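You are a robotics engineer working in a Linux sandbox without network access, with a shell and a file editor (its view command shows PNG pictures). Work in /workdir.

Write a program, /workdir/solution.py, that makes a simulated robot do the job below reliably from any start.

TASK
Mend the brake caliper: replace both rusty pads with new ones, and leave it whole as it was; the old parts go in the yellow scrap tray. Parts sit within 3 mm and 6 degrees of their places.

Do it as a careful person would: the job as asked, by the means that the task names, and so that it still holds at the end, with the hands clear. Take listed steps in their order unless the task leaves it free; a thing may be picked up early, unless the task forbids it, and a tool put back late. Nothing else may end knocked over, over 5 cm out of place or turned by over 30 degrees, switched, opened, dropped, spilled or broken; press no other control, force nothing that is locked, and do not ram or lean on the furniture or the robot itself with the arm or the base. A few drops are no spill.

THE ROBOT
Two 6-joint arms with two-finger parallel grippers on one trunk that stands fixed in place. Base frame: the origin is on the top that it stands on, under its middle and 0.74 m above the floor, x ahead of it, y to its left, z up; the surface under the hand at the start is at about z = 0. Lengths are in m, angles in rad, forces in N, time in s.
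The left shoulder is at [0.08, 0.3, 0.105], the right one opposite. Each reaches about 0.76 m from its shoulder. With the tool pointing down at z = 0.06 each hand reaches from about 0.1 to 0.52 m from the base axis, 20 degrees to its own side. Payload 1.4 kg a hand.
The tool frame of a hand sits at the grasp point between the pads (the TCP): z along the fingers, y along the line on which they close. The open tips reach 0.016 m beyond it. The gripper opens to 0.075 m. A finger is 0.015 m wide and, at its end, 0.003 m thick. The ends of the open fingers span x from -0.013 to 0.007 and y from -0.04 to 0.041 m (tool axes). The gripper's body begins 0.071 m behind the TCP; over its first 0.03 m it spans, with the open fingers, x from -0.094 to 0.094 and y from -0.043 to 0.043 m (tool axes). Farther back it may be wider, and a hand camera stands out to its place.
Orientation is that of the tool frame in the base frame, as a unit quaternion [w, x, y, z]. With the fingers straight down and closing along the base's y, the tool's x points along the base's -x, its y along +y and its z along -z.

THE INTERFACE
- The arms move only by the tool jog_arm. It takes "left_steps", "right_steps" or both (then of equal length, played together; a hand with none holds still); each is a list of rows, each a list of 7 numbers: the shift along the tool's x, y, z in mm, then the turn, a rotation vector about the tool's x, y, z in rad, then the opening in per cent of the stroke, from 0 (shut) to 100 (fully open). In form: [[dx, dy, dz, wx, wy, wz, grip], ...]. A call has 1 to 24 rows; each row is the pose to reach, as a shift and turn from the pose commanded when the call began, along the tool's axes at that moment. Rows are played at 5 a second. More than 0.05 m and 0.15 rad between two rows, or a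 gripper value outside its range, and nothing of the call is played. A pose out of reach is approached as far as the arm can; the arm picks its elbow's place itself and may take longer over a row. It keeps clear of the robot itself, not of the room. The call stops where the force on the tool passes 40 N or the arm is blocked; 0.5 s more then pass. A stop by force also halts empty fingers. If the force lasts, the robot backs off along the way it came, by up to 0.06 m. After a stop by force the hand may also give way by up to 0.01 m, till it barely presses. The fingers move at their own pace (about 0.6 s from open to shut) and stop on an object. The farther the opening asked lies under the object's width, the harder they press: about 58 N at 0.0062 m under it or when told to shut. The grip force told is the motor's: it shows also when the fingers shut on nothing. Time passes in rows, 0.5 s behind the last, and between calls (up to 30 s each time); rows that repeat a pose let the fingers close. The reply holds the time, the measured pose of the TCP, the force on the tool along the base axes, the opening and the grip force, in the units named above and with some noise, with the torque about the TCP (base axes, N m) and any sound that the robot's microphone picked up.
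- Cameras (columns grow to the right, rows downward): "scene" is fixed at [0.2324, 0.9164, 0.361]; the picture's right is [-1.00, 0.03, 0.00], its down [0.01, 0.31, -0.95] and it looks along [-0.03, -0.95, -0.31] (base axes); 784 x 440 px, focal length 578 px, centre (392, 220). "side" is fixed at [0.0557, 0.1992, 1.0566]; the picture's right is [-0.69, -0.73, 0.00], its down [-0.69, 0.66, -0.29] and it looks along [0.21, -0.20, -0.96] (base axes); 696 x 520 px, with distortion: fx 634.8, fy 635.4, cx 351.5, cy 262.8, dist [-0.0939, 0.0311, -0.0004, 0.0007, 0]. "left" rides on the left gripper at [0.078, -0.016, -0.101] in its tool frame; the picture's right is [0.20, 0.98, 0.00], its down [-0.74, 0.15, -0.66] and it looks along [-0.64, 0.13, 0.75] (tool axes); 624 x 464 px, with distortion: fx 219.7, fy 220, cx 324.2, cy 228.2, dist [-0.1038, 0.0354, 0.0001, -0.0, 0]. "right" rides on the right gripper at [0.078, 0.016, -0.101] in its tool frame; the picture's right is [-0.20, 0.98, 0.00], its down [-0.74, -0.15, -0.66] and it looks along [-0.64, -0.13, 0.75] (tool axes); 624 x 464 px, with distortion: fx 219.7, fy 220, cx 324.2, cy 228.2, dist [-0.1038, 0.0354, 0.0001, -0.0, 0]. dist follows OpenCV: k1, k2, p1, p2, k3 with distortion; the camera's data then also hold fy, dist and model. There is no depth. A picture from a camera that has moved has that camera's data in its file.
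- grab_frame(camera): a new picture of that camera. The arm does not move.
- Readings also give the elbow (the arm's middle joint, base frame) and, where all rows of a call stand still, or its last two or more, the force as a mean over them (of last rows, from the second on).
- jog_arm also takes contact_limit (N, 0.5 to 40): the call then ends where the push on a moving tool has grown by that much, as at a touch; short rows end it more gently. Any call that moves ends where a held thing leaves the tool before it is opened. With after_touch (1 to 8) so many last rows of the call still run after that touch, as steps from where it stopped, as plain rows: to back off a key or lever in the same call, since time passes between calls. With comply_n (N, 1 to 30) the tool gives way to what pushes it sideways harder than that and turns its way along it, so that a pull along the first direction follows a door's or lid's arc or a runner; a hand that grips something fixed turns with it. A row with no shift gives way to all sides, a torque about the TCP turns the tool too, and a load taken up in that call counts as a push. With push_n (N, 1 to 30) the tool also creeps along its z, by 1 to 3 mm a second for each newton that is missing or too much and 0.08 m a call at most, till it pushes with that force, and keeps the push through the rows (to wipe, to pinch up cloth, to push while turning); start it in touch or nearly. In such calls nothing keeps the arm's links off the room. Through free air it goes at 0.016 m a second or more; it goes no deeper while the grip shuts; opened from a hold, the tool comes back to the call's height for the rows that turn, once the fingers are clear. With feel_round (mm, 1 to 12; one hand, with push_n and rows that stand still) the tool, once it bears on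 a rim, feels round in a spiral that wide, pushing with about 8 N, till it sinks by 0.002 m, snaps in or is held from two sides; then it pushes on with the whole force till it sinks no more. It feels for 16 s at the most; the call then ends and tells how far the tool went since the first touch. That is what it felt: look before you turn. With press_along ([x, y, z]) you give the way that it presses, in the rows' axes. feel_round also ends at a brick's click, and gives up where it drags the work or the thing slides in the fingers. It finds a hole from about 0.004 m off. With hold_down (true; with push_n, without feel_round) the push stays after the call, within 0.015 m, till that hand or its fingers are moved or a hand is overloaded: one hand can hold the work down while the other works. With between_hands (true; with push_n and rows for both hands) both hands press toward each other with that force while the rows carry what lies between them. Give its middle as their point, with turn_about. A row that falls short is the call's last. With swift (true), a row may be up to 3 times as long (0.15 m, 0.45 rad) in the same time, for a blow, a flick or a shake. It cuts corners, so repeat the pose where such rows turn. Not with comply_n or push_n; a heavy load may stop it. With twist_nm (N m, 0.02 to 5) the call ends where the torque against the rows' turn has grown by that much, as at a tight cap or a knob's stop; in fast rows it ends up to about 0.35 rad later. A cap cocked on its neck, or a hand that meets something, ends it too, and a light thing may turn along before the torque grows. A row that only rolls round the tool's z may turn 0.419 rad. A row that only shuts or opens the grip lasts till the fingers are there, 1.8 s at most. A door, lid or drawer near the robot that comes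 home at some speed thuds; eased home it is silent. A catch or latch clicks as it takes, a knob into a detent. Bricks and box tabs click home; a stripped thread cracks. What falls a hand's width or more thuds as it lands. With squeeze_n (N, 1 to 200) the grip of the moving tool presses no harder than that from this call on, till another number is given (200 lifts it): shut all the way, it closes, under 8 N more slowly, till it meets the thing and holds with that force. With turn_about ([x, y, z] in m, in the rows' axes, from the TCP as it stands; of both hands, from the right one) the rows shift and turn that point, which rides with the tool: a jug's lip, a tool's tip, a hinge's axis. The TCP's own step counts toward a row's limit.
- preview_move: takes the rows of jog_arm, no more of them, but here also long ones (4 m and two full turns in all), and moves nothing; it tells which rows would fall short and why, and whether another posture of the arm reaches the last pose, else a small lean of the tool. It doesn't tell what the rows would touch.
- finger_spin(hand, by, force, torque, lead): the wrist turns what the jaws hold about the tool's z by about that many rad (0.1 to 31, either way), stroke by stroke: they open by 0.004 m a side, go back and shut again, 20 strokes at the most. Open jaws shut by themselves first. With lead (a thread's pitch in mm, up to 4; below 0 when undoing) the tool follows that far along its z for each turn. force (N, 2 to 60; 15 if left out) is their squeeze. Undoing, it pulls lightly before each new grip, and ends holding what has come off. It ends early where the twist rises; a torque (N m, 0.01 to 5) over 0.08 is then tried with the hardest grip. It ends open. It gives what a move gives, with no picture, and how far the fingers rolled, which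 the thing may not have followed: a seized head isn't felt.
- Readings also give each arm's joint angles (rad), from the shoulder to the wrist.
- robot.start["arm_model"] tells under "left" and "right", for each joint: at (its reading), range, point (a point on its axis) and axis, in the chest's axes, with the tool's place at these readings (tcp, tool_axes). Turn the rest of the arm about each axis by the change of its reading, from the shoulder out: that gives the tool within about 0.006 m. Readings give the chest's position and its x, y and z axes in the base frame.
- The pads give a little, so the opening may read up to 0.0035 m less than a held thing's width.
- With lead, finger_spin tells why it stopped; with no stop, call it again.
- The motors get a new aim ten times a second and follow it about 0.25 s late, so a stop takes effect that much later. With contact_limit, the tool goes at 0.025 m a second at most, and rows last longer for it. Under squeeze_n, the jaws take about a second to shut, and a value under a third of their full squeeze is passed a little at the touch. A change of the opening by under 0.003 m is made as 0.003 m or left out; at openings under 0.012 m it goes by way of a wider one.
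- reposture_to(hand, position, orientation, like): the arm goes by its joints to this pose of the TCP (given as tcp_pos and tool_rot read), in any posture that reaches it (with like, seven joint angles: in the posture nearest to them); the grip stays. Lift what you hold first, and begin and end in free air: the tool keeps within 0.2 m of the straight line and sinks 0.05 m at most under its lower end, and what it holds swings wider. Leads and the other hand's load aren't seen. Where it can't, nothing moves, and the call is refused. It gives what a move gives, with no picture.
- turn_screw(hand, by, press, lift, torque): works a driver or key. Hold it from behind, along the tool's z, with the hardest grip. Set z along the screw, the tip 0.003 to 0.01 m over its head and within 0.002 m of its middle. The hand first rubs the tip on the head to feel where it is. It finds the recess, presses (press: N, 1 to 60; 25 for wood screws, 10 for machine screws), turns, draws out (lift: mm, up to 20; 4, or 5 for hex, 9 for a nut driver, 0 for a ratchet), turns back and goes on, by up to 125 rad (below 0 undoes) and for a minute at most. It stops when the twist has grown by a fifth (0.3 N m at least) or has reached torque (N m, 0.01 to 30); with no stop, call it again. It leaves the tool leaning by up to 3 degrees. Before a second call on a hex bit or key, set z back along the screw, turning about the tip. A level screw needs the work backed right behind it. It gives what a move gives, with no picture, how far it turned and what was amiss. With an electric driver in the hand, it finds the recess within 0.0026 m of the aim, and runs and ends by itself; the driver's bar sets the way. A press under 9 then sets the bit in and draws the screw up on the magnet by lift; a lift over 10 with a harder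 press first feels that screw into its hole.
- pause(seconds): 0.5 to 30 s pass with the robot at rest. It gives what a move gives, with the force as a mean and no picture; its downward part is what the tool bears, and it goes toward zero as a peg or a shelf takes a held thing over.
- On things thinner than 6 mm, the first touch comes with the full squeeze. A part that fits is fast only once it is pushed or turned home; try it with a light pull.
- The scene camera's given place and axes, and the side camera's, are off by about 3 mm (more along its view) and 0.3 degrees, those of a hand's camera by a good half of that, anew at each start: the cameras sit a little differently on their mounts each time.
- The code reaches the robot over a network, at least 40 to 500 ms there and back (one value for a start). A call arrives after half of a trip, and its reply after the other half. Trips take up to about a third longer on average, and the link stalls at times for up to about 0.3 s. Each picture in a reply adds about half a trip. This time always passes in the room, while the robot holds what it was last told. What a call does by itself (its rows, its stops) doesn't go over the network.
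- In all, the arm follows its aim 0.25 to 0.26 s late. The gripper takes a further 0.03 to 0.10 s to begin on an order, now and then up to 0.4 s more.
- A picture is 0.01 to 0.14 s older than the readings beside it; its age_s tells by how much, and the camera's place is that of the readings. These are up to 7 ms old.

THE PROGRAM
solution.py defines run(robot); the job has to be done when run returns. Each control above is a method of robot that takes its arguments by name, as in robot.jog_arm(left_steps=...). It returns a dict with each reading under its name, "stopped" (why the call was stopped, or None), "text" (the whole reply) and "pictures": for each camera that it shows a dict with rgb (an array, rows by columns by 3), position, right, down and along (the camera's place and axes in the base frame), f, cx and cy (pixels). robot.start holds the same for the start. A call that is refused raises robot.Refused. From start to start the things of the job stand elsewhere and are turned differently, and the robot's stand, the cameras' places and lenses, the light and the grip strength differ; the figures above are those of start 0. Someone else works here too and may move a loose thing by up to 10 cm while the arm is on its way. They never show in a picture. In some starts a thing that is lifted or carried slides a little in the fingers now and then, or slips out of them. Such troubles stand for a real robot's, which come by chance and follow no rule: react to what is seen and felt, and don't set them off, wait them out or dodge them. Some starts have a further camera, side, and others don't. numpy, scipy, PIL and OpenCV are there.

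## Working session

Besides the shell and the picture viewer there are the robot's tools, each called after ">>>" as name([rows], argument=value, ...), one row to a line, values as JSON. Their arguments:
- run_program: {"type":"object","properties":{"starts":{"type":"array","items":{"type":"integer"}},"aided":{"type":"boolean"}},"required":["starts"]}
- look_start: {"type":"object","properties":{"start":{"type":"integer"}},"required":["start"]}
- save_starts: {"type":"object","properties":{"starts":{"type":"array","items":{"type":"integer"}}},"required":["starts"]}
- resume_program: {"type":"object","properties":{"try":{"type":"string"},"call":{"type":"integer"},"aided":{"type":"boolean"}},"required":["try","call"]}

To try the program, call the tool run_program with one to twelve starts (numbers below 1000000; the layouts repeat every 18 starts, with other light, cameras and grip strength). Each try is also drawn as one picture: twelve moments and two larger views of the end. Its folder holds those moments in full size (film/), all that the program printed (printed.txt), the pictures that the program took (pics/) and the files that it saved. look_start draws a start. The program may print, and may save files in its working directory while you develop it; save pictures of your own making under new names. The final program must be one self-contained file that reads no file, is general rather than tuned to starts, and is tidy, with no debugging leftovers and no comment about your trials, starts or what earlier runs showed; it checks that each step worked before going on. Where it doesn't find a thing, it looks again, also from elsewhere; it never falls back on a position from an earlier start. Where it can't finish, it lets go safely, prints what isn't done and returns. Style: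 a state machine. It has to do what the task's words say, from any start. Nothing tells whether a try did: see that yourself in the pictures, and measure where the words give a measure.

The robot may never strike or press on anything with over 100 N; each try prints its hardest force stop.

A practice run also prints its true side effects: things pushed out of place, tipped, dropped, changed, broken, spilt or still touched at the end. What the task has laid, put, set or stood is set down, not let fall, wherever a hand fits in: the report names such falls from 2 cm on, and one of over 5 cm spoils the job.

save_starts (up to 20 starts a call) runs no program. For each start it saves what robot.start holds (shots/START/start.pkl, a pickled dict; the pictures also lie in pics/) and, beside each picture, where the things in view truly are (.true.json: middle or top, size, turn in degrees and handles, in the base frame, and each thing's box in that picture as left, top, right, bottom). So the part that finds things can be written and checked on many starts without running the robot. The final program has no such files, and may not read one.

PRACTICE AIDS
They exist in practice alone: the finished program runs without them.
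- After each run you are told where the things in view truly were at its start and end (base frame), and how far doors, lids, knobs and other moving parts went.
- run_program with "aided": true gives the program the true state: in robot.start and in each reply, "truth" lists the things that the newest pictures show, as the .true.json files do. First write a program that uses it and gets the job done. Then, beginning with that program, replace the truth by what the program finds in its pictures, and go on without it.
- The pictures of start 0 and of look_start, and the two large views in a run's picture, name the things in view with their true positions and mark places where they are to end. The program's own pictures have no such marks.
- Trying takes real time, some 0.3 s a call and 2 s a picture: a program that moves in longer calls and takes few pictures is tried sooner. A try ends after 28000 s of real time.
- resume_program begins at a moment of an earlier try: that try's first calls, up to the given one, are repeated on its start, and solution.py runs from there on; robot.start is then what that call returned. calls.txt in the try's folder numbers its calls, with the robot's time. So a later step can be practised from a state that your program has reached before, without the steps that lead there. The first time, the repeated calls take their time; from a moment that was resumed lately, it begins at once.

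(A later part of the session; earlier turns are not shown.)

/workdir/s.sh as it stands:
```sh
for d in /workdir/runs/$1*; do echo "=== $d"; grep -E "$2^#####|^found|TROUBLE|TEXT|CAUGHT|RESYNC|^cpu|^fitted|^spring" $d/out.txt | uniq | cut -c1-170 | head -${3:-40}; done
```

```bash
cd /workdir && sh s.sh 024 "" 16; grep -n -m1 -B22 -A14 "fingers missed the pin" runs/024_start9/out.txt | cut -c1-170
```

```text
=== /workdir/runs/024_start14
##### DROP spring [-1.8 -0.1 108.5 0.1 -0.1 0.4]
TROUBLE dropped [([-1, 0, 87], -90.0, 0)]
found spring ajar [352.0 54.0 80.8 -0.2 -0.7 -0.0] [([-1, 0, 87], -90.0, 0)]
##### DROP spring [-2.4 1.6 107.9 -0.3 0.2 1.2]
TROUBLE dropped [([-4, 0, 92], -89.0, 14)]
found spring table [349.9 54.7 86.2 22.1 -0.5 -177.8] [([-4, 0, 92], -89.0, 14)]
TEXT : [0.0288, -0.2571, 0.359] | left joints allow a turn about the tool's z of: [1.047, -3.142] | chest position: [-0.0001, -0.0001, 0.1051] | chest axes: [[1.0, 0.0, 0
TROUBLE the left hand was stopped: stopped in row 2 (left hand): the force on the tool passed its limit at 42 N (the readings are from after the stop); the commanded pose
TEXT : [0.0288, -0.2571, 0.359] | left joints allow a turn about the tool's z of: [1.047, -3.142] | chest position: [-0.0001, -0.0001, 0.1051] | chest axes: [[1.0, 0.0, 0
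TROUBLE the left hand was stopped: stopped in row 1 (left hand): the force on the tool passed its limit at 44 N (the readings are from after the stop); the commanded pose
TROUBLE the old pad is not where it was [([-14, -1, 63], -90.0, 0), ([14, 0, 63], 90.0, 0)]
found old pad seated [331.2 53.2 30.1 -0.0 0.0 0.1] [([-14, -1, 63], -90.0, 0), ([14, 0, 63], 90.0, 0)]
TEXT : [0.0288, -0.2571, 0.359] | left joints allow a turn about the tool's z of: [1.047, -3.142] | chest position: [-0.0001, -0.0001, 0.1051] | chest axes: [[1.0, 0.0, 0
TROUBLE the left hand was stopped: stopped in row 1 (left hand): the force on the tool passed its limit at 41 N (the readings are from after the stop); the commanded pose
TROUBLE the old pad is not where it was [([-13, -1, 63], -90.0, 0), ([14, -1, 63], 90.0, 0)]
found old pad table [397.2 41.6 93.8 -41.4 22.4 -127.8] [([-14, -1, 63], -90.0, 0), ([14, -1, 63], 90.0, 0)]
=== /workdir/runs/024_start17
TROUBLE the pin is not where it was [([-8, 24, 87], -90.0, 90), ([-8, -24, 87], -90.0, 90)]
found pin ajar [246.3 -27.7 87.5 0.0 -0.1 -1.1] [([-8, 24, 87], -90.0, 90), ([-8, -24, 87], -90.0, 90)]
##### DROP old pad [-23.9 329.8 53.1 44.5 45.1 -80.4]
TROUBLE dropped [([-20, 207, 12], -12.0, 90), ([-35, 281, 12], -175.0, 90)]
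=== /workdir/runs/024_start3
##### DROP old pad [19.8 1.2 100.7 -0.8 0.3 -180.0]
TROUBLE dropped [([-25, 211, 12], -9.0, 90), ([13, -2, 91], 92.0, 39)]
found old pad table [336.9 -86.7 90.8 -10.1 55.3 164.3] [([-25, 211, 12], -9.0, 90), ([13, -2, 91], 92.0, 39)]
TROUBLE the old pad is not where it was [([-25, 211, 12], -9.0, 90), ([13, -2, 91], 92.0, 39)]
found old pad table [377.5 -162.5 35.1 146.2 21.9 -96.8] [([-25, 211, 12], -9.0, 90), ([13, -2, 91], 92.0, 39)]
TROUBLE the old pad is not where it was [([-25, 211, 12], -9.0, 90), ([13, -2, 91], 92.0, 39)]
found old pad table [439.8 -131.4 -0.0 0.1 -0.3 35.3] [([-25, 211, 12], -9.0, 90), ([13, -2, 91], 92.0, 39)]
TROUBLE the old pad is not where it was [([-25, 211, 12], -9.0, 90), ([13, -2, 91], 92.0, 39)]
found old pad table [322.4 50.1 12.2 -24.5 3.3 1.0] [([-25, 211, 12], -9.0, 90), ([13, -2, 91], 92.0, 39)]
TROUBLE the old pad is not where it was [([-25, 211, 12], -9.0, 90), ([13, -2, 91], 92.0, 39)]
found old pad table [355.4 78.3 12.0 44.3 21.0 -98.1] [([-25, 211, 12], -9.0, 90), ([13, -2, 91], 92.0, 39)]
TROUBLE there is no way to take the old pad [([-25, 211, 12], -9.0, 90), ([13, -2, 91], 92.0, 39)]
found old pad table [335.8 -43.7 67.3 0.4 8.0 -175.5] [([-25, 211, 12], -9.0, 90), ([13, -2, 91], 92.0, 39)]
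TROUBLE the old pad is not where it was [([-25, 211, 12], -9.0, 90), ([13, -2, 91], 92.0, 39)]
found old pad table [337.8 -60.2 74.2 -8.5 15.7 178.5] [([-25, 211, 12], -9.0, 90), ([13, -2, 91], 92.0, 39)]
TROUBLE the old pad is not where it was [([-25, 211, 12], -9.0, 90), ([13, -2, 91], 92.0, 39)]
=== /workdir/runs/024_start9
##### DROP old pad [-23.0 2.6 103.0 0.2 0.5 -0.1]
TROUBLE dropped [([-17, 10, 100], -83.0, 58), ([14, 0, 63], 90.0, 1)]
found old pad table [261.6 61.6 78.8 6.6 -56.7 4.3] [([-17, 10, 100], -83.0, 58), ([14, 0, 63], 90.0, 1)]
TEXT : [0.0301, -0.2589, 0.3591] | left joints allow a turn about the tool's z of: [0.0, -2.793] | chest position: [0.0001, -0.0001, 0.1049] | chest axes: [[1.0, 0.0, 0.0
TEXT : [0.0301, -0.2589, 0.3591] | left joints allow a turn about the tool's z of: [2.618, 0.0] | chest position: [0.0001, -0.0001, 0.1049] | chest axes: [[1.0, 0.0, 0.0]
found old pad tray [212.9 378.8 21.9 49.6 79.4 -48.7] [([-27, 204, 12], -28.0, 90), ([-28, 295, 12], -154.0, 90)]
fitted [0.1 -0.2 0.0 0.0 0.2 0.1] [([-14, -1, 63], -90.0, 0), ([117, -241, 43], -61.0, 0)]
##### DROP new pad [17.4 1.5 89.2 -0.2 0.2 -179.9]
TROUBLE dropped [([-14, -1, 63], -90.0, 0), ([18, -2, 101], 89.0, 26)]
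found new pad table [267.8 52.9 69.9 -40.2 3.3 -175.4] [([-14, -1, 63], -90.0, 0), ([18, -2, 101], 89.0, 26)]
fitted [-0.2 -0.3 0.1 0.1 -0.1 0.0] [([-14, -1, 63], -90.0, 0), ([14, -1, 63], 90.0, 0)]
TROUBLE the spring is not where it was [([-188, -184, 6], -51.0, 0)]
found spring table [71.3 -134.1 0.0 0.0 -0.0 39.7] [([-188, -184, 6], -51.0, 0)]
##### DROP spring [-188.4 -182.5 26.0 0.2 -0.4 38.9]
TROUBLE dropped [([-187, -178, 6], -51.0, 0)]
found spring table [72.0 -128.3 0.0 0.0 -0.0 39.0] [([-187, -178, 6], -51.0, 0)]
723-  lower 3 [0.3 0.7 2.3 -0.1 -0.2 -0.1] [1.2, -0.8, 1.6]
724-  lower 0 [0.6 0.3 -0.3 -0.1 -0.2 -0.1] [-0.9, -0.7, 0.1]
725-  lower -2 [-0.1 -0.8 -1.7 -0.2 -0.2 -0.2] [2.1, -1.5, 7.4]
726-  lower -4 [0.0 -0.5 -2.0 -0.4 -0.4 -0.1] [1.1, -0.6, 10.8]
727-  lower -6 [0.4 -0.2 -2.5 -0.4 -0.6 -0.1] [0.6, 0.3, 15.6]
728-  #118 n203 caliper q0.68 n567 l0.78 [-0.6 -0.5 0.0 -0.0 0.1 -0.1] 
729-  #118 n204 spring q0.93 n205 l0.88 [0.5 0.1 0.1 0.0 -0.2 -0.1] 
730-  #119 n205 caliper q0.82 n789 l0.91 [-1.0 0.2 -0.4 0.0 0.1 -0.0] 
731-  #119 n206 spring q0.79 n212 l0.74 [0.1 -0.3 -0.1 -0.3 -0.1 0.0] 
732-spring [0.5 -0.2 0.0 -0.2 -0.4 -0.1] [([1, 0, 87], -90.0, 0)]
733-== take pin -1 900.9
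734-preview left [110.  27.  94.] 9 left hand would fall short: row 7, 8, 9 (row 7: the arm would meet the robot's body; short by 0.007 m and 0.017 rad; no clear posture 
735-preview left [110.  26.  95.] 8 left hand would fall short: row 7, 8 (row 7: the arm would meet the robot's body; short by 0.014 m and 0.017 rad; no clear posture rea
736-  #120 n207 caliper q0.78 n559 l0.85 [0.5 0.0 0.9 -0.1 -0.1 0.0] 
737-  #120 n208 pin q0.70 n257 l0.86 [-1.4 1.3 -0.4 -0.0 -0.2 -0.6] 
738-TEXT : [0.0288, -0.258, 0.3589] | left joints allow a turn about the tool's z of: [2.443, -0.698] | chest position: [0.0001, -0.0001, 0.1049] | chest axes: [[1.0, 0.0
739-  #121 n209 caliper q0.80 n560 l0.84 [-0.2 -0.8 0.3 -0.1 -0.0 -0.1] 
740-  #121 n210 pin q0.67 n241 l0.84 [-0.2 0.3 -0.0 -0.0 -0.0 -0.1] 
741-TEXT : [0.0288, -0.258, 0.3589] | left joints allow a turn about the tool's z of: [2.443, -0.698] | chest position: [0.0001, -0.0001, 0.1049] | chest axes: [[1.0, 0.0
742-TEXT : [0.0288, -0.258, 0.3589] | left joints allow a turn about the tool's z of: [2.443, -0.698] | chest position: [0.0001, -0.0001, 0.1049] | chest axes: [[1.0, 0.0
743-TEXT : [0.0288, -0.258, 0.3589] | left joints allow a turn about the tool's z of: [2.443, -0.698] | chest position: [0.0001, -0.0001, 0.1049] | chest axes: [[1.0, 0.0
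744-grasp pin 0.0 [-0.6 -0.6 17.9 0.2 0.2 0.1]
745:TROUBLE the fingers missed the pin [([-77, 24, 84], -90.0, 94), ([-80, -23, 83], -93.0, 95)]
746-== regroup pin -1 916.4
747-== take pin -1 916.4
748-preview left [110.  27.  94.] 5 left hand would fall short: row 3, 4, 5 (row 3: the arm would meet the robot's body; short by 0.007 m and 0.052 rad; no clear posture 
749-preview left [109.  27.  95.] 4 left hand would fall short: row 3, 4 (row 3: the arm would meet the robot's body; short by 0.008 m and 0.017 rad; no clear posture rea
750-RESYNC left [-1.14  0.5  15.01  0.01  0.    0.  ]
751-  #122 n211 caliper q0.80 n586 l0.85 [-0.2 -0.2 0.2 -0.0 -0.0 -0.1] 
752-  #122 n212 pin q0.74 n281 l0.86 [-0.3 -0.3 0.3 -0.0 0.2 0.2] 
753-TEXT : [0.0288, -0.258, 0.3589] | left joints allow a turn about the tool's z of: [3.142, -0.698] | chest position: [0.0001, -0.0001, 0.1049] | chest axes: [[1.0, 0.0
754-  #123 n213 caliper q0.80 n578 l0.88 [-0.5 -0.2 -0.1 0.1 -0.0 -0.1] 
755-  #123 n214 pin q0.78 n282 l0.87 [-0.4 -0.0 0.3 0.0 0.2 0.0] 
756-TEXT : [0.0288, -0.258, 0.3589] | left joints allow a turn about the tool's z of: [3.142, -0.698] | chest position: [0.0001, -0.0001, 0.1049] | chest axes: [[1.0, 0.0
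757-TEXT : [0.0288, -0.258, 0.3589] | left joints allow a turn about the tool's z of: [2.443, -0.698] | chest position: [0.0001, -0.0001, 0.1049] | chest axes: [[1.0, 0.0
758-TEXT : [0.0288, -0.258, 0.3589] | left joints allow a turn about the tool's z of: [2.443, -0.698] | chest position: [0.0001, -0.0001, 0.1049] | chest axes: [[1.0, 0.0
759-grasp pin 0.0 [0.4 -0.1 19.6 0.3 -0.3 -0.3]
```

```bash
cd /workdir && grep -n -m1 -A60 "##### DROP" runs/024_start14/out.txt | grep -v "guess.*q0\.[0-4]" | cut -c1-190
```

```text
111:##### DROP spring [-1.8 -0.1 108.5 0.1 -0.1 0.4]
112-TROUBLE dropped [([-1, 0, 87], -90.0, 0)]
113-== regroup spring 0 127.5
114-== look_for spring 0 128.5
115-  #18 n33 caliper q0.74 n900 l0.85 [0.6 -0.1 -0.1 0.0 -0.1 -0.0] BAD
116-  #18 n34 caliper q0.74 n896 l0.85 [0.6 -0.1 -0.0 0.0 -0.1 -0.0] 
117-  #18 n35 tray q0.92 n48 l0.92 [-5.0 0.4 -0.1 0.0 0.0 -0.2] 
118-  #18 n36 holder q0.91 n705 l0.69 [-0.0 -1.0 0.3 -0.1 0.1 -0.1] 
119-discover spring [(0.67, array([490., 120.,   0.]), 0), (0.67, array([490., 100.,   0.]), 0), (0.66, array([493.,  99.,   0.]), 10)]
120-   guess ajar False q0.93 n204 l0.85 [352.  54.  88.] [ 0.01 -0.    1.  ]
121-   guess ajar False q0.93 n205 l0.85 [352.  54.  87.] [ 0.01 -0.01  1.  ]
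127-   guess ajar False q0.93 n203 l0.84 [351.  55.  88.] [ 0.01 -0.    1.  ]
128-   guess ajar False q0.74 n181 l0.87 [351.  55.  88.] [0.01 0.11 0.99]
137-   guess table True q0.92 n204 l0.87 [351.  55.  88.] [ 0.02 -0.01  1.  ]
143-   guess table True q0.51 n101 l0.79 [332.  66. 115.] [ 0.18 -0.45  0.87]
144-   guess table True q0.92 n207 l0.85 [350.  55.  90.] [-0.01  0.02  1.  ]
147-  #18 n37 spring q0.93 n202 l0.85 [-0.2 0.7 -0.2 -0.1 -0.6 0.0] 
148-found spring ajar [352.0 54.0 80.8 -0.2 -0.7 -0.0] [([-1, 0, 87], -90.0, 0)]
149-== take spring 0 131.3
150-stopover left 25 18.21 0 18.21 52.4
151-  #19 n38 caliper q0.71 n560 l0.86 [0.2 -0.3 0.1 -0.1 0.1 0.1] 
152-  #19 n39 spring q0.81 n183 l0.87 [-0.7 0.3 0.2 -0.7 0.3 0.7] 
153-  #20 n40 caliper q0.68 n452 l0.83 [-0.2 -0.3 0.8 -0.1 -0.0 -0.1] 
154-  #20 n41 spring q0.74 n178 l0.74 [0.1 -0.2 -0.4 0.4 0.1 0.0] 
155-grasp spring 49.6 [-0.6 0.6 0.3 0.0 0.4 0.2]
156-##### DROP spring [-2.4 1.6 107.9 -0.3 0.2 1.2]
157-TROUBLE dropped [([-4, 0, 92], -89.0, 14)]
158-== regroup spring 0 152.7
159-== look_for spring 0 153.7
160-  #21 n42 caliper q0.76 n904 l0.89 [-0.4 -0.8 -0.1 -0.0 0.0 -0.0] 
161-  #21 n43 tray q0.91 n49 l0.93 [-0.6 -0.5 -0.1 -0.0 0.0 -0.0] 
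162-  #21 n44 holder q0.89 n687 l0.69 [-0.2 -0.2 -0.2 0.0 0.1 -0.1] 
163-discover spring [(0.67, array([490., 103.,   0.]), 0), (0.65, array([490., 115.,   0.]), 10)]
164-   guess ajar False q0.57 n152 l0.91 [353.  52.  89.] [ 0.05 -0.01  1.  ]
```

```bash
cd /workdir && grep -n -A40 "found spring table" runs/024_start14/out.txt | grep -v "guess" | cut -c1-170 | head -50; grep -n "stopped\|force" runs/024_start14/calls.txt | head -5 | cut -c1-300; sed -n 108,135p runs/024_start14/calls.txt | cut -c1-220
```

```text
190:found spring table [349.9 54.7 86.2 22.1 -0.5 -177.8] [([-4, 0, 92], -89.0, 14)]
191-== take old pad -1 156.6
192-  #22 n46 caliper q0.68 n405 l0.80 [0.9 0.3 0.5 -0.1 -0.1 0.1] 
193-  #22 n47 old pad q0.56 n97 l0.62 [0.1 0.0 -0.0 -0.0 0.6 0.3] 
194-  #23 n48 caliper q0.64 n338 l0.79 [-2.7 -0.2 -5.4 0.3 0.6 -0.3] 
195-  #23 n49 old pad q0.44 n76 l0.60 [0.0 0.1 -0.1 -0.0 -0.0 -0.2] 
196-TEXT : [0.0288, -0.2571, 0.359] | left joints allow a turn about the tool's z of: [1.047, -3.142] | chest position: [-0.0001, -0.0001, 0.1051] | chest axes: [[1.0, 0.
197-TROUBLE the left hand was stopped: stopped in row 2 (left hand): the force on the tool passed its limit at 42 N (the readings are from after the stop); the commanded 
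198-== regroup old pad -1 171.5
199-== take old pad -1 172.5
200-  #24 n50 caliper q0.66 n428 l0.85 [1.6 -0.8 3.6 -0.4 -0.4 0.2] BAD
201-  #24 n51 caliper q0.63 n414 l0.83 [1.6 -0.8 3.3 -0.3 -0.3 0.2] 
202-  #24 n52 old pad q0.47 n55 l0.60 [0.1 -0.1 0.1 0.0 0.5 -0.2] 
203-  #25 n53 caliper q0.57 n289 l0.79 [-3.2 0.8 -5.4 0.4 0.7 -0.1] 
204-  #25 n54 old pad q0.46 n54 l0.59 [-0.1 -0.1 0.0 0.0 -0.1 0.3] 
205-TEXT : [0.0288, -0.2571, 0.359] | left joints allow a turn about the tool's z of: [1.047, -3.142] | chest position: [-0.0001, -0.0001, 0.1051] | chest axes: [[1.0, 0.
206-TROUBLE the left hand was stopped: stopped in row 1 (left hand): the force on the tool passed its limit at 44 N (the readings are from after the stop); the commanded 
207-== regroup old pad -1 181.4
208-== take old pad -1 182.4
209-  #26 n55 caliper q0.65 n434 l0.84 [1.9 -1.0 4.0 -0.5 -0.4 0.1] BAD
210-  #26 n56 caliper q0.63 n427 l0.85 [1.9 -1.0 3.6 -0.4 -0.4 0.0] 
211-  #26 n57 old pad q0.38 n47 l0.63 [-0.0 -0.2 0.1 0.0 0.2 -0.2] BAD
212-TROUBLE the old pad is not where it was [([-14, -1, 63], -90.0, 0), ([14, 0, 63], 90.0, 0)]
213-== regroup old pad -1 183.7
214-== look_for old pad -1 186.7
215-  #27 n58 caliper q0.75 n852 l0.80 [-0.1 -1.2 0.2 -0.1 -0.0 -0.1] BAD
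216-  #27 n59 caliper q0.75 n851 l0.80 [-0.1 -1.2 0.2 -0.1 -0.0 -0.1] 
217-  #27 n60 tray q0.92 n55 l0.93 [-0.1 -0.2 -0.1 -0.0 0.0 0.0] 
218-  #27 n61 holder q0.88 n696 l0.69 [-0.0 -0.2 -0.1 0.0 0.1 -0.1] 
219-discover old pad []
108 127.5 s jog_arm
109 128.5 s jog_arm
110 128.6 s preview_move
111 131.3 s jog_arm
112 131.4 s grab_frame
113 139.8 s preview_move
114 143.0 s jog_arm
115 143.1 s grab_frame
116 145.0 s jog_arm
117 145.0 s grab_frame
118 146.6 s jog_arm
119 147.4 s jog_arm
120 148.2 s jog_arm
121 150.2 s jog_arm
122 151.3 s jog_arm
123 152.7 s jog_arm
124 153.7 s jog_arm
125 153.8 s preview_move
126 156.6 s jog_arm
127 156.7 s grab_frame
128 166.7 s jog_arm
129 166.8 s grab_frame
130 168.7 s jog_arm
131 168.8 s grab_frame
132 171.5 s jog_arm
133 172.5 s jog_arm
134 173.8 s jog_arm
135 173.9 s grab_frame
```

```bash
cd /workdir && grep -n -B3 -A14 "== take pin -1" runs/024_start9/out.txt | head -40 | cut -c1-200; grep -n "slide 7[01]\|released\|^drawn" runs/024_start9/out.txt | head | cut -c1-200
```

```text
26-   guess table False q0.91 n525 l0.85 [ 347. -205.   38.] [-0.  0.  1.]
27-  #5 n6 holder q0.91 n525 l0.48 [-3.1 11.2 -0.3 -0.0 0.0 10.3] 
28-  #6 n7 holder q0.88 n629 l0.51 [-0.3 -1.2 -0.4 -0.0 0.1 0.3] 
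29:== take pin -1 38.8
30-preview left [108.  25.  94.] 15 left hand would fall short: row 13, 14, 15 (row 13: the arm would meet the robot's body; short by 0.005 m and 0.017 rad; no clear posture reaches the 
31-preview left [108.  25.  94.] 14 left hand would fall short: row 14 (row 14: the arm would meet the robot's body; short by 0.045 m and 0.052 rad; no clear posture reaches the last pos
32-  #7 n8 caliper q0.81 n767 l0.89 [-0.8 -0.8 1.3 -0.2 0.0 -0.2] 
33-  #7 n9 pin q0.65 n144 l0.78 [1.0 -0.0 0.0 0.0 -0.3 0.6] 
34-  #8 n10 caliper q0.73 n569 l0.88 [-0.2 0.0 0.3 -0.1 0.0 -0.0] 
35-  #8 n11 pin q0.62 n122 l0.82 [-0.0 -0.1 -0.0 0.0 -0.1 0.0] 
36-grasp pin 13.6 [-0.3 0.2 -0.0 0.2 0.1 -0.0]
37-== park_pin pin -1 57.6
38-  slide 4 F0.0 [3.4 -0.4 0.1 -0.0 -1.0 0.2] [3.1, -2.5, 0.2]  [(0, 0, 87, 0.0, 0)]
39-  slide 6 F1.0 [3.8 -0.1 -0.2 -0.0 -1.1 0.2] [4.6, -1.2, -0.7]  [(0, 0, 87, 0.0, 0)]
40-  slide 7 F2.2 [4.4 0.1 -0.4 0.0 -1.4 0.1] [4.7, -2.1, 0.0]  [(0, 0, 87, 0.0, 0)]
41-  slide 7 F3.5 [4.4 -0.0 -0.5 -0.1 -1.5 0.3] [5.8, -2.9, 0.6]  [(0, 0, 87, 0.0, 1)]
42-  slide 8 F4.8 [3.8 -0.1 -1.0 0.1 -1.5 0.1] [8.6, 0.7, -0.4]  [(0, 0, 87, 0.0, 1)]
43-  slide 9 F6.0 [4.6 -0.1 -1.0 0.1 -1.6 0.1] [8.9, 1.2, -0.4]  [(0, 0, 87, 0.0, 1)]
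--
730-  #119 n205 caliper q0.82 n789 l0.91 [-1.0 0.2 -0.4 0.0 0.1 -0.0] 
731-  #119 n206 spring q0.79 n212 l0.74 [0.1 -0.3 -0.1 -0.3 -0.1 0.0] 
732-spring [0.5 -0.2 0.0 -0.2 -0.4 -0.1] [([1, 0, 87], -90.0, 0)]
733:== take pin -1 900.9
734-preview left [110.  27.  94.] 9 left hand would fall short: row 7, 8, 9 (row 7: the arm would meet the robot's body; short by 0.007 m and 0.017 rad; no clear posture reaches the last
735-preview left [110.  26.  95.] 8 left hand would fall short: row 7, 8 (row 7: the arm would meet the robot's body; short by 0.014 m and 0.017 rad; no clear posture reaches the last po
736-  #120 n207 caliper q0.78 n559 l0.85 [0.5 0.0 0.9 -0.1 -0.1 0.0] 
737-  #120 n208 pin q0.70 n257 l0.86 [-1.4 1.3 -0.4 -0.0 -0.2 -0.6] 
738-TEXT : [0.0288, -0.258, 0.3589] | left joints allow a turn about the tool's z of: [2.443, -0.698] | chest position: [0.0001, -0.0001, 0.1049] | chest axes: [[1.0, 0.0, 0.0], [0.0, 1.0, 0.0], [0.0,
739-  #121 n209 caliper q0.80 n560 l0.84 [-0.2 -0.8 0.3 -0.1 -0.0 -0.1] 
740-  #121 n210 pin q0.67 n241 l0.84 [-0.2 0.3 -0.0 -0.0 -0.0 -0.1] 
741-TEXT : [0.0288, -0.258, 0.3589] | left joints allow a turn about the tool's z of: [2.443, -0.698] | chest position: [0.0001, -0.0001, 0.1049] | chest axes: [[1.0, 0.0, 0.0], [0.0, 1.0, 0.0], [0.0,
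742-TEXT : [0.0288, -0.258, 0.3589] | left joints allow a turn about the tool's z of: [2.443, -0.698] | chest position: [0.0001, -0.0001, 0.1049] | chest axes: [[1.0, 0.0, 0.0], [0.0, 1.0, 0.0], [0.0,
743-TEXT : [0.0288, -0.258, 0.3589] | left joints allow a turn about the tool's z of: [2.443, -0.698] | chest position: [0.0001, -0.0001, 0.1049] | chest axes: [[1.0, 0.0, 0.0], [0.0, 1.0, 0.0], [0.0,
744-grasp pin 0.0 [-0.6 -0.6 17.9 0.2 0.2 0.1]
745-TROUBLE the fingers missed the pin [([-77, 24, 84], -90.0, 94), ([-80, -23, 83], -93.0, 95)]
746-== regroup pin -1 916.4
747:== take pin -1 916.4
748-preview left [110.  27.  94.] 5 left hand would fall short: row 3, 4, 5 (row 3: the arm would meet the robot's body; short by 0.007 m and 0.052 rad; no clear posture reaches the last
749-preview left [109.  27.  95.] 4 left hand would fall short: row 3, 4 (row 3: the arm would meet the robot's body; short by 0.008 m and 0.017 rad; no clear posture reaches the last po
750-RESYNC left [-1.14  0.5  15.01  0.01  0.    0.  ]
54:  slide 70 F0.0 [-4.2 0.9 0.8 0.3 1.1 -0.4] [0.2, 1.9, 0.2]  [(75, 1, 87, 0.0, 0)]
58:drawn 77.02 [(76, 0, 87, 0.0, 0)]
60:  slide 70 F0.2 [-0.5 0.1 -0.0 0.0 -0.1 0.5] [-1.2, 2.7, 0.6]  [(72, 0, 87, 0.0, 0)]
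64:drawn 71.66 [(72, 0, 87, -1.0, 0)]
67:released 72.68 [(72, 0, 84, 0.0, 5)]
93:  slide 70 F0.0 [-5.6 0.6 -0.3 0.1 1.6 -0.3] [0.3, 0.6, 0.1]  [(76, 0, 86, 0.0, 2)]
98:drawn 76.58 [(78, 0, 86, 0.0, 1)]
104:drawn 68.99 [(69, 0, 87, 0.0, 0)]
105:  slide 70 F0.0 [-0.3 0.1 0.0 -0.0 0.1 -0.1] [0.5, 0.5, 0.0]  [(70, 0, 87, 0.0, 0)]
109:drawn 69.26 [(71, 0, 86, -1.0, 0)]
```

```bash
cd /workdir && grep -n -m1 -A75 "##### DROP" runs/024_start3/out.txt | grep -v "guess.*q0\.[0-4]" | cut -c1-150 | head -50; cat ov.py
```

```text
157:##### DROP old pad [19.8 1.2 100.7 -0.8 0.3 -180.0]
158-TROUBLE dropped [([-25, 211, 12], -9.0, 90), ([13, -2, 91], 92.0, 39)]
159-== regroup old pad 1 232.5
160-== look_for old pad 1 232.5
161-  #30 n59 caliper q0.64 n808 l0.72 [-0.4 0.0 0.6 0.1 0.0 0.3] BAD
162-  #30 n60 caliper q0.63 n804 l0.72 [-0.3 0.0 0.6 0.1 0.0 0.3] 
163-  #30 n61 holder q0.89 n196 l0.55 [-0.6 -0.1 -0.2 -0.0 0.1 0.0] 
164-discover old pad [(0.69, array([433.,  44.,  15.]), -150), (0.69, array([416.,  -6.,  15.]), 120), (0.67, array([441.,  11.,  15.]), 150)]
168-   guess table False q0.51 n44 l0.75 [414.  24.   8.] [-1.   -0.01 -0.  ]
169-   guess table False q0.57 n27 l0.98 [404.  14.   8.] [-1.  0.  0.]
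181-  #31 n62 caliper q0.67 n791 l0.75 [-1.0 1.6 -1.5 0.2 0.2 -0.1] BAD
182-  #31 n63 caliper q0.67 n794 l0.75 [-1.0 1.6 -1.5 0.2 0.2 -0.1] 
183-  #31 n64 tray q1.00 n40 l-1.00 [0.7 -0.4 -0.1 -0.0 -0.0 -0.1] 
184-discover old pad [(0.8, array([ 352., -150.,   15.]), -75), (0.8, array([ 364., -149.,   15.]), -90), (0.72, array([ 344., -134.,   -0.]), -105)]
191-   guess table True q0.52 n28 l0.89 [ 354. -153.   22.] [-0.96  0.14  0.26]
192-   guess table True q0.62 n47 l0.71 [ 360. -165.   16.] [-0.96  0.2  -0.21]
193-   guess table True q0.76 n63 l0.00 [ 346. -157.   18.] [-0.92 -0.   -0.4 ]
194-   guess table True q0.50 n35 l0.00 [ 359. -175.   10.] [-0.95 -0.09 -0.31]
201-  #32 n65 caliper q0.70 n903 l0.73 [0.5 -0.5 0.7 0.1 -0.1 -0.0] BAD
202-  #32 n66 caliper q0.69 n900 l0.73 [0.5 -0.5 0.7 0.0 -0.1 -0.0] 
203-  #32 n67 tray q0.88 n83 l0.96 [-0.9 -0.3 -0.5 -0.1 0.0 0.1] 
204-discover old pad [(0.79, array([ 401., -140.,   15.]), 120), (0.79, array([417., -91.,  15.]), -150), (0.7, array([461., -80.,  15.]), 165)]
207-   guess table False q0.94 n15 l0.00 [ 392. -106.    8.] [-1.  0.  0.]
221-  #33 n68 caliper q0.67 n570 l0.58 [0.3 -0.1 -0.4 -0.1 -0.0 0.1] BAD
222-  #33 n69 caliper q0.67 n563 l0.59 [0.2 -0.1 -0.3 -0.0 0.0 0.1] 
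223-  #33 n70 holder q0.91 n597 l0.51 [0.6 -0.2 0.1 -0.0 0.0 0.1] 
224-discover old pad [(0.67, array([405.,  -2.,  15.]), -150), (0.66, array([396., -42.,  15.]), 135), (0.66, array([365., -82.,  -0.]), -15)]
229-   guess table False q0.84 n38 l0.84 [402. -44.   8.] [-1.    0.01  0.  ]
# ov.py RUN COLS SCALE n3 n5 v7 ...  (nK: note overlay, eK: with expected too, vK: plain view)
exec(open('/workdir/dev/lib.py').read())
V,N=load(sys.argv[1]); ims=[]; sc=int(sys.argv[3])
for a in sys.argv[4:]:
    k=int(a[1:])
    if a[0]=='v': im=cv2.imread(V[k]['file']); im=cv2.resize(im[:330,60:560],None,fx=sc,fy=sc,interpolation=cv2.INTER_CUBIC)
    else:
        n=N[k]; B=BODIES[n['body']]
        im=overlay(view_of(V[n['view']]),[(B,n['pose'])]+([(B,n['expected'])] if a[0]=='e' else []),[(BODIES[b],T) for b,T in n['others'] if b],scale=sc).copy()
    cv2.putText(im,a,(3,14),0,.5,(255,255,255),2); ims.append(im)
tile(ims,int(sys.argv[2]))
```

```bash
cd /workdir && python ov.py 024_start3 2 1 v30 v31 v32 v33
```

```text
(no output)
```

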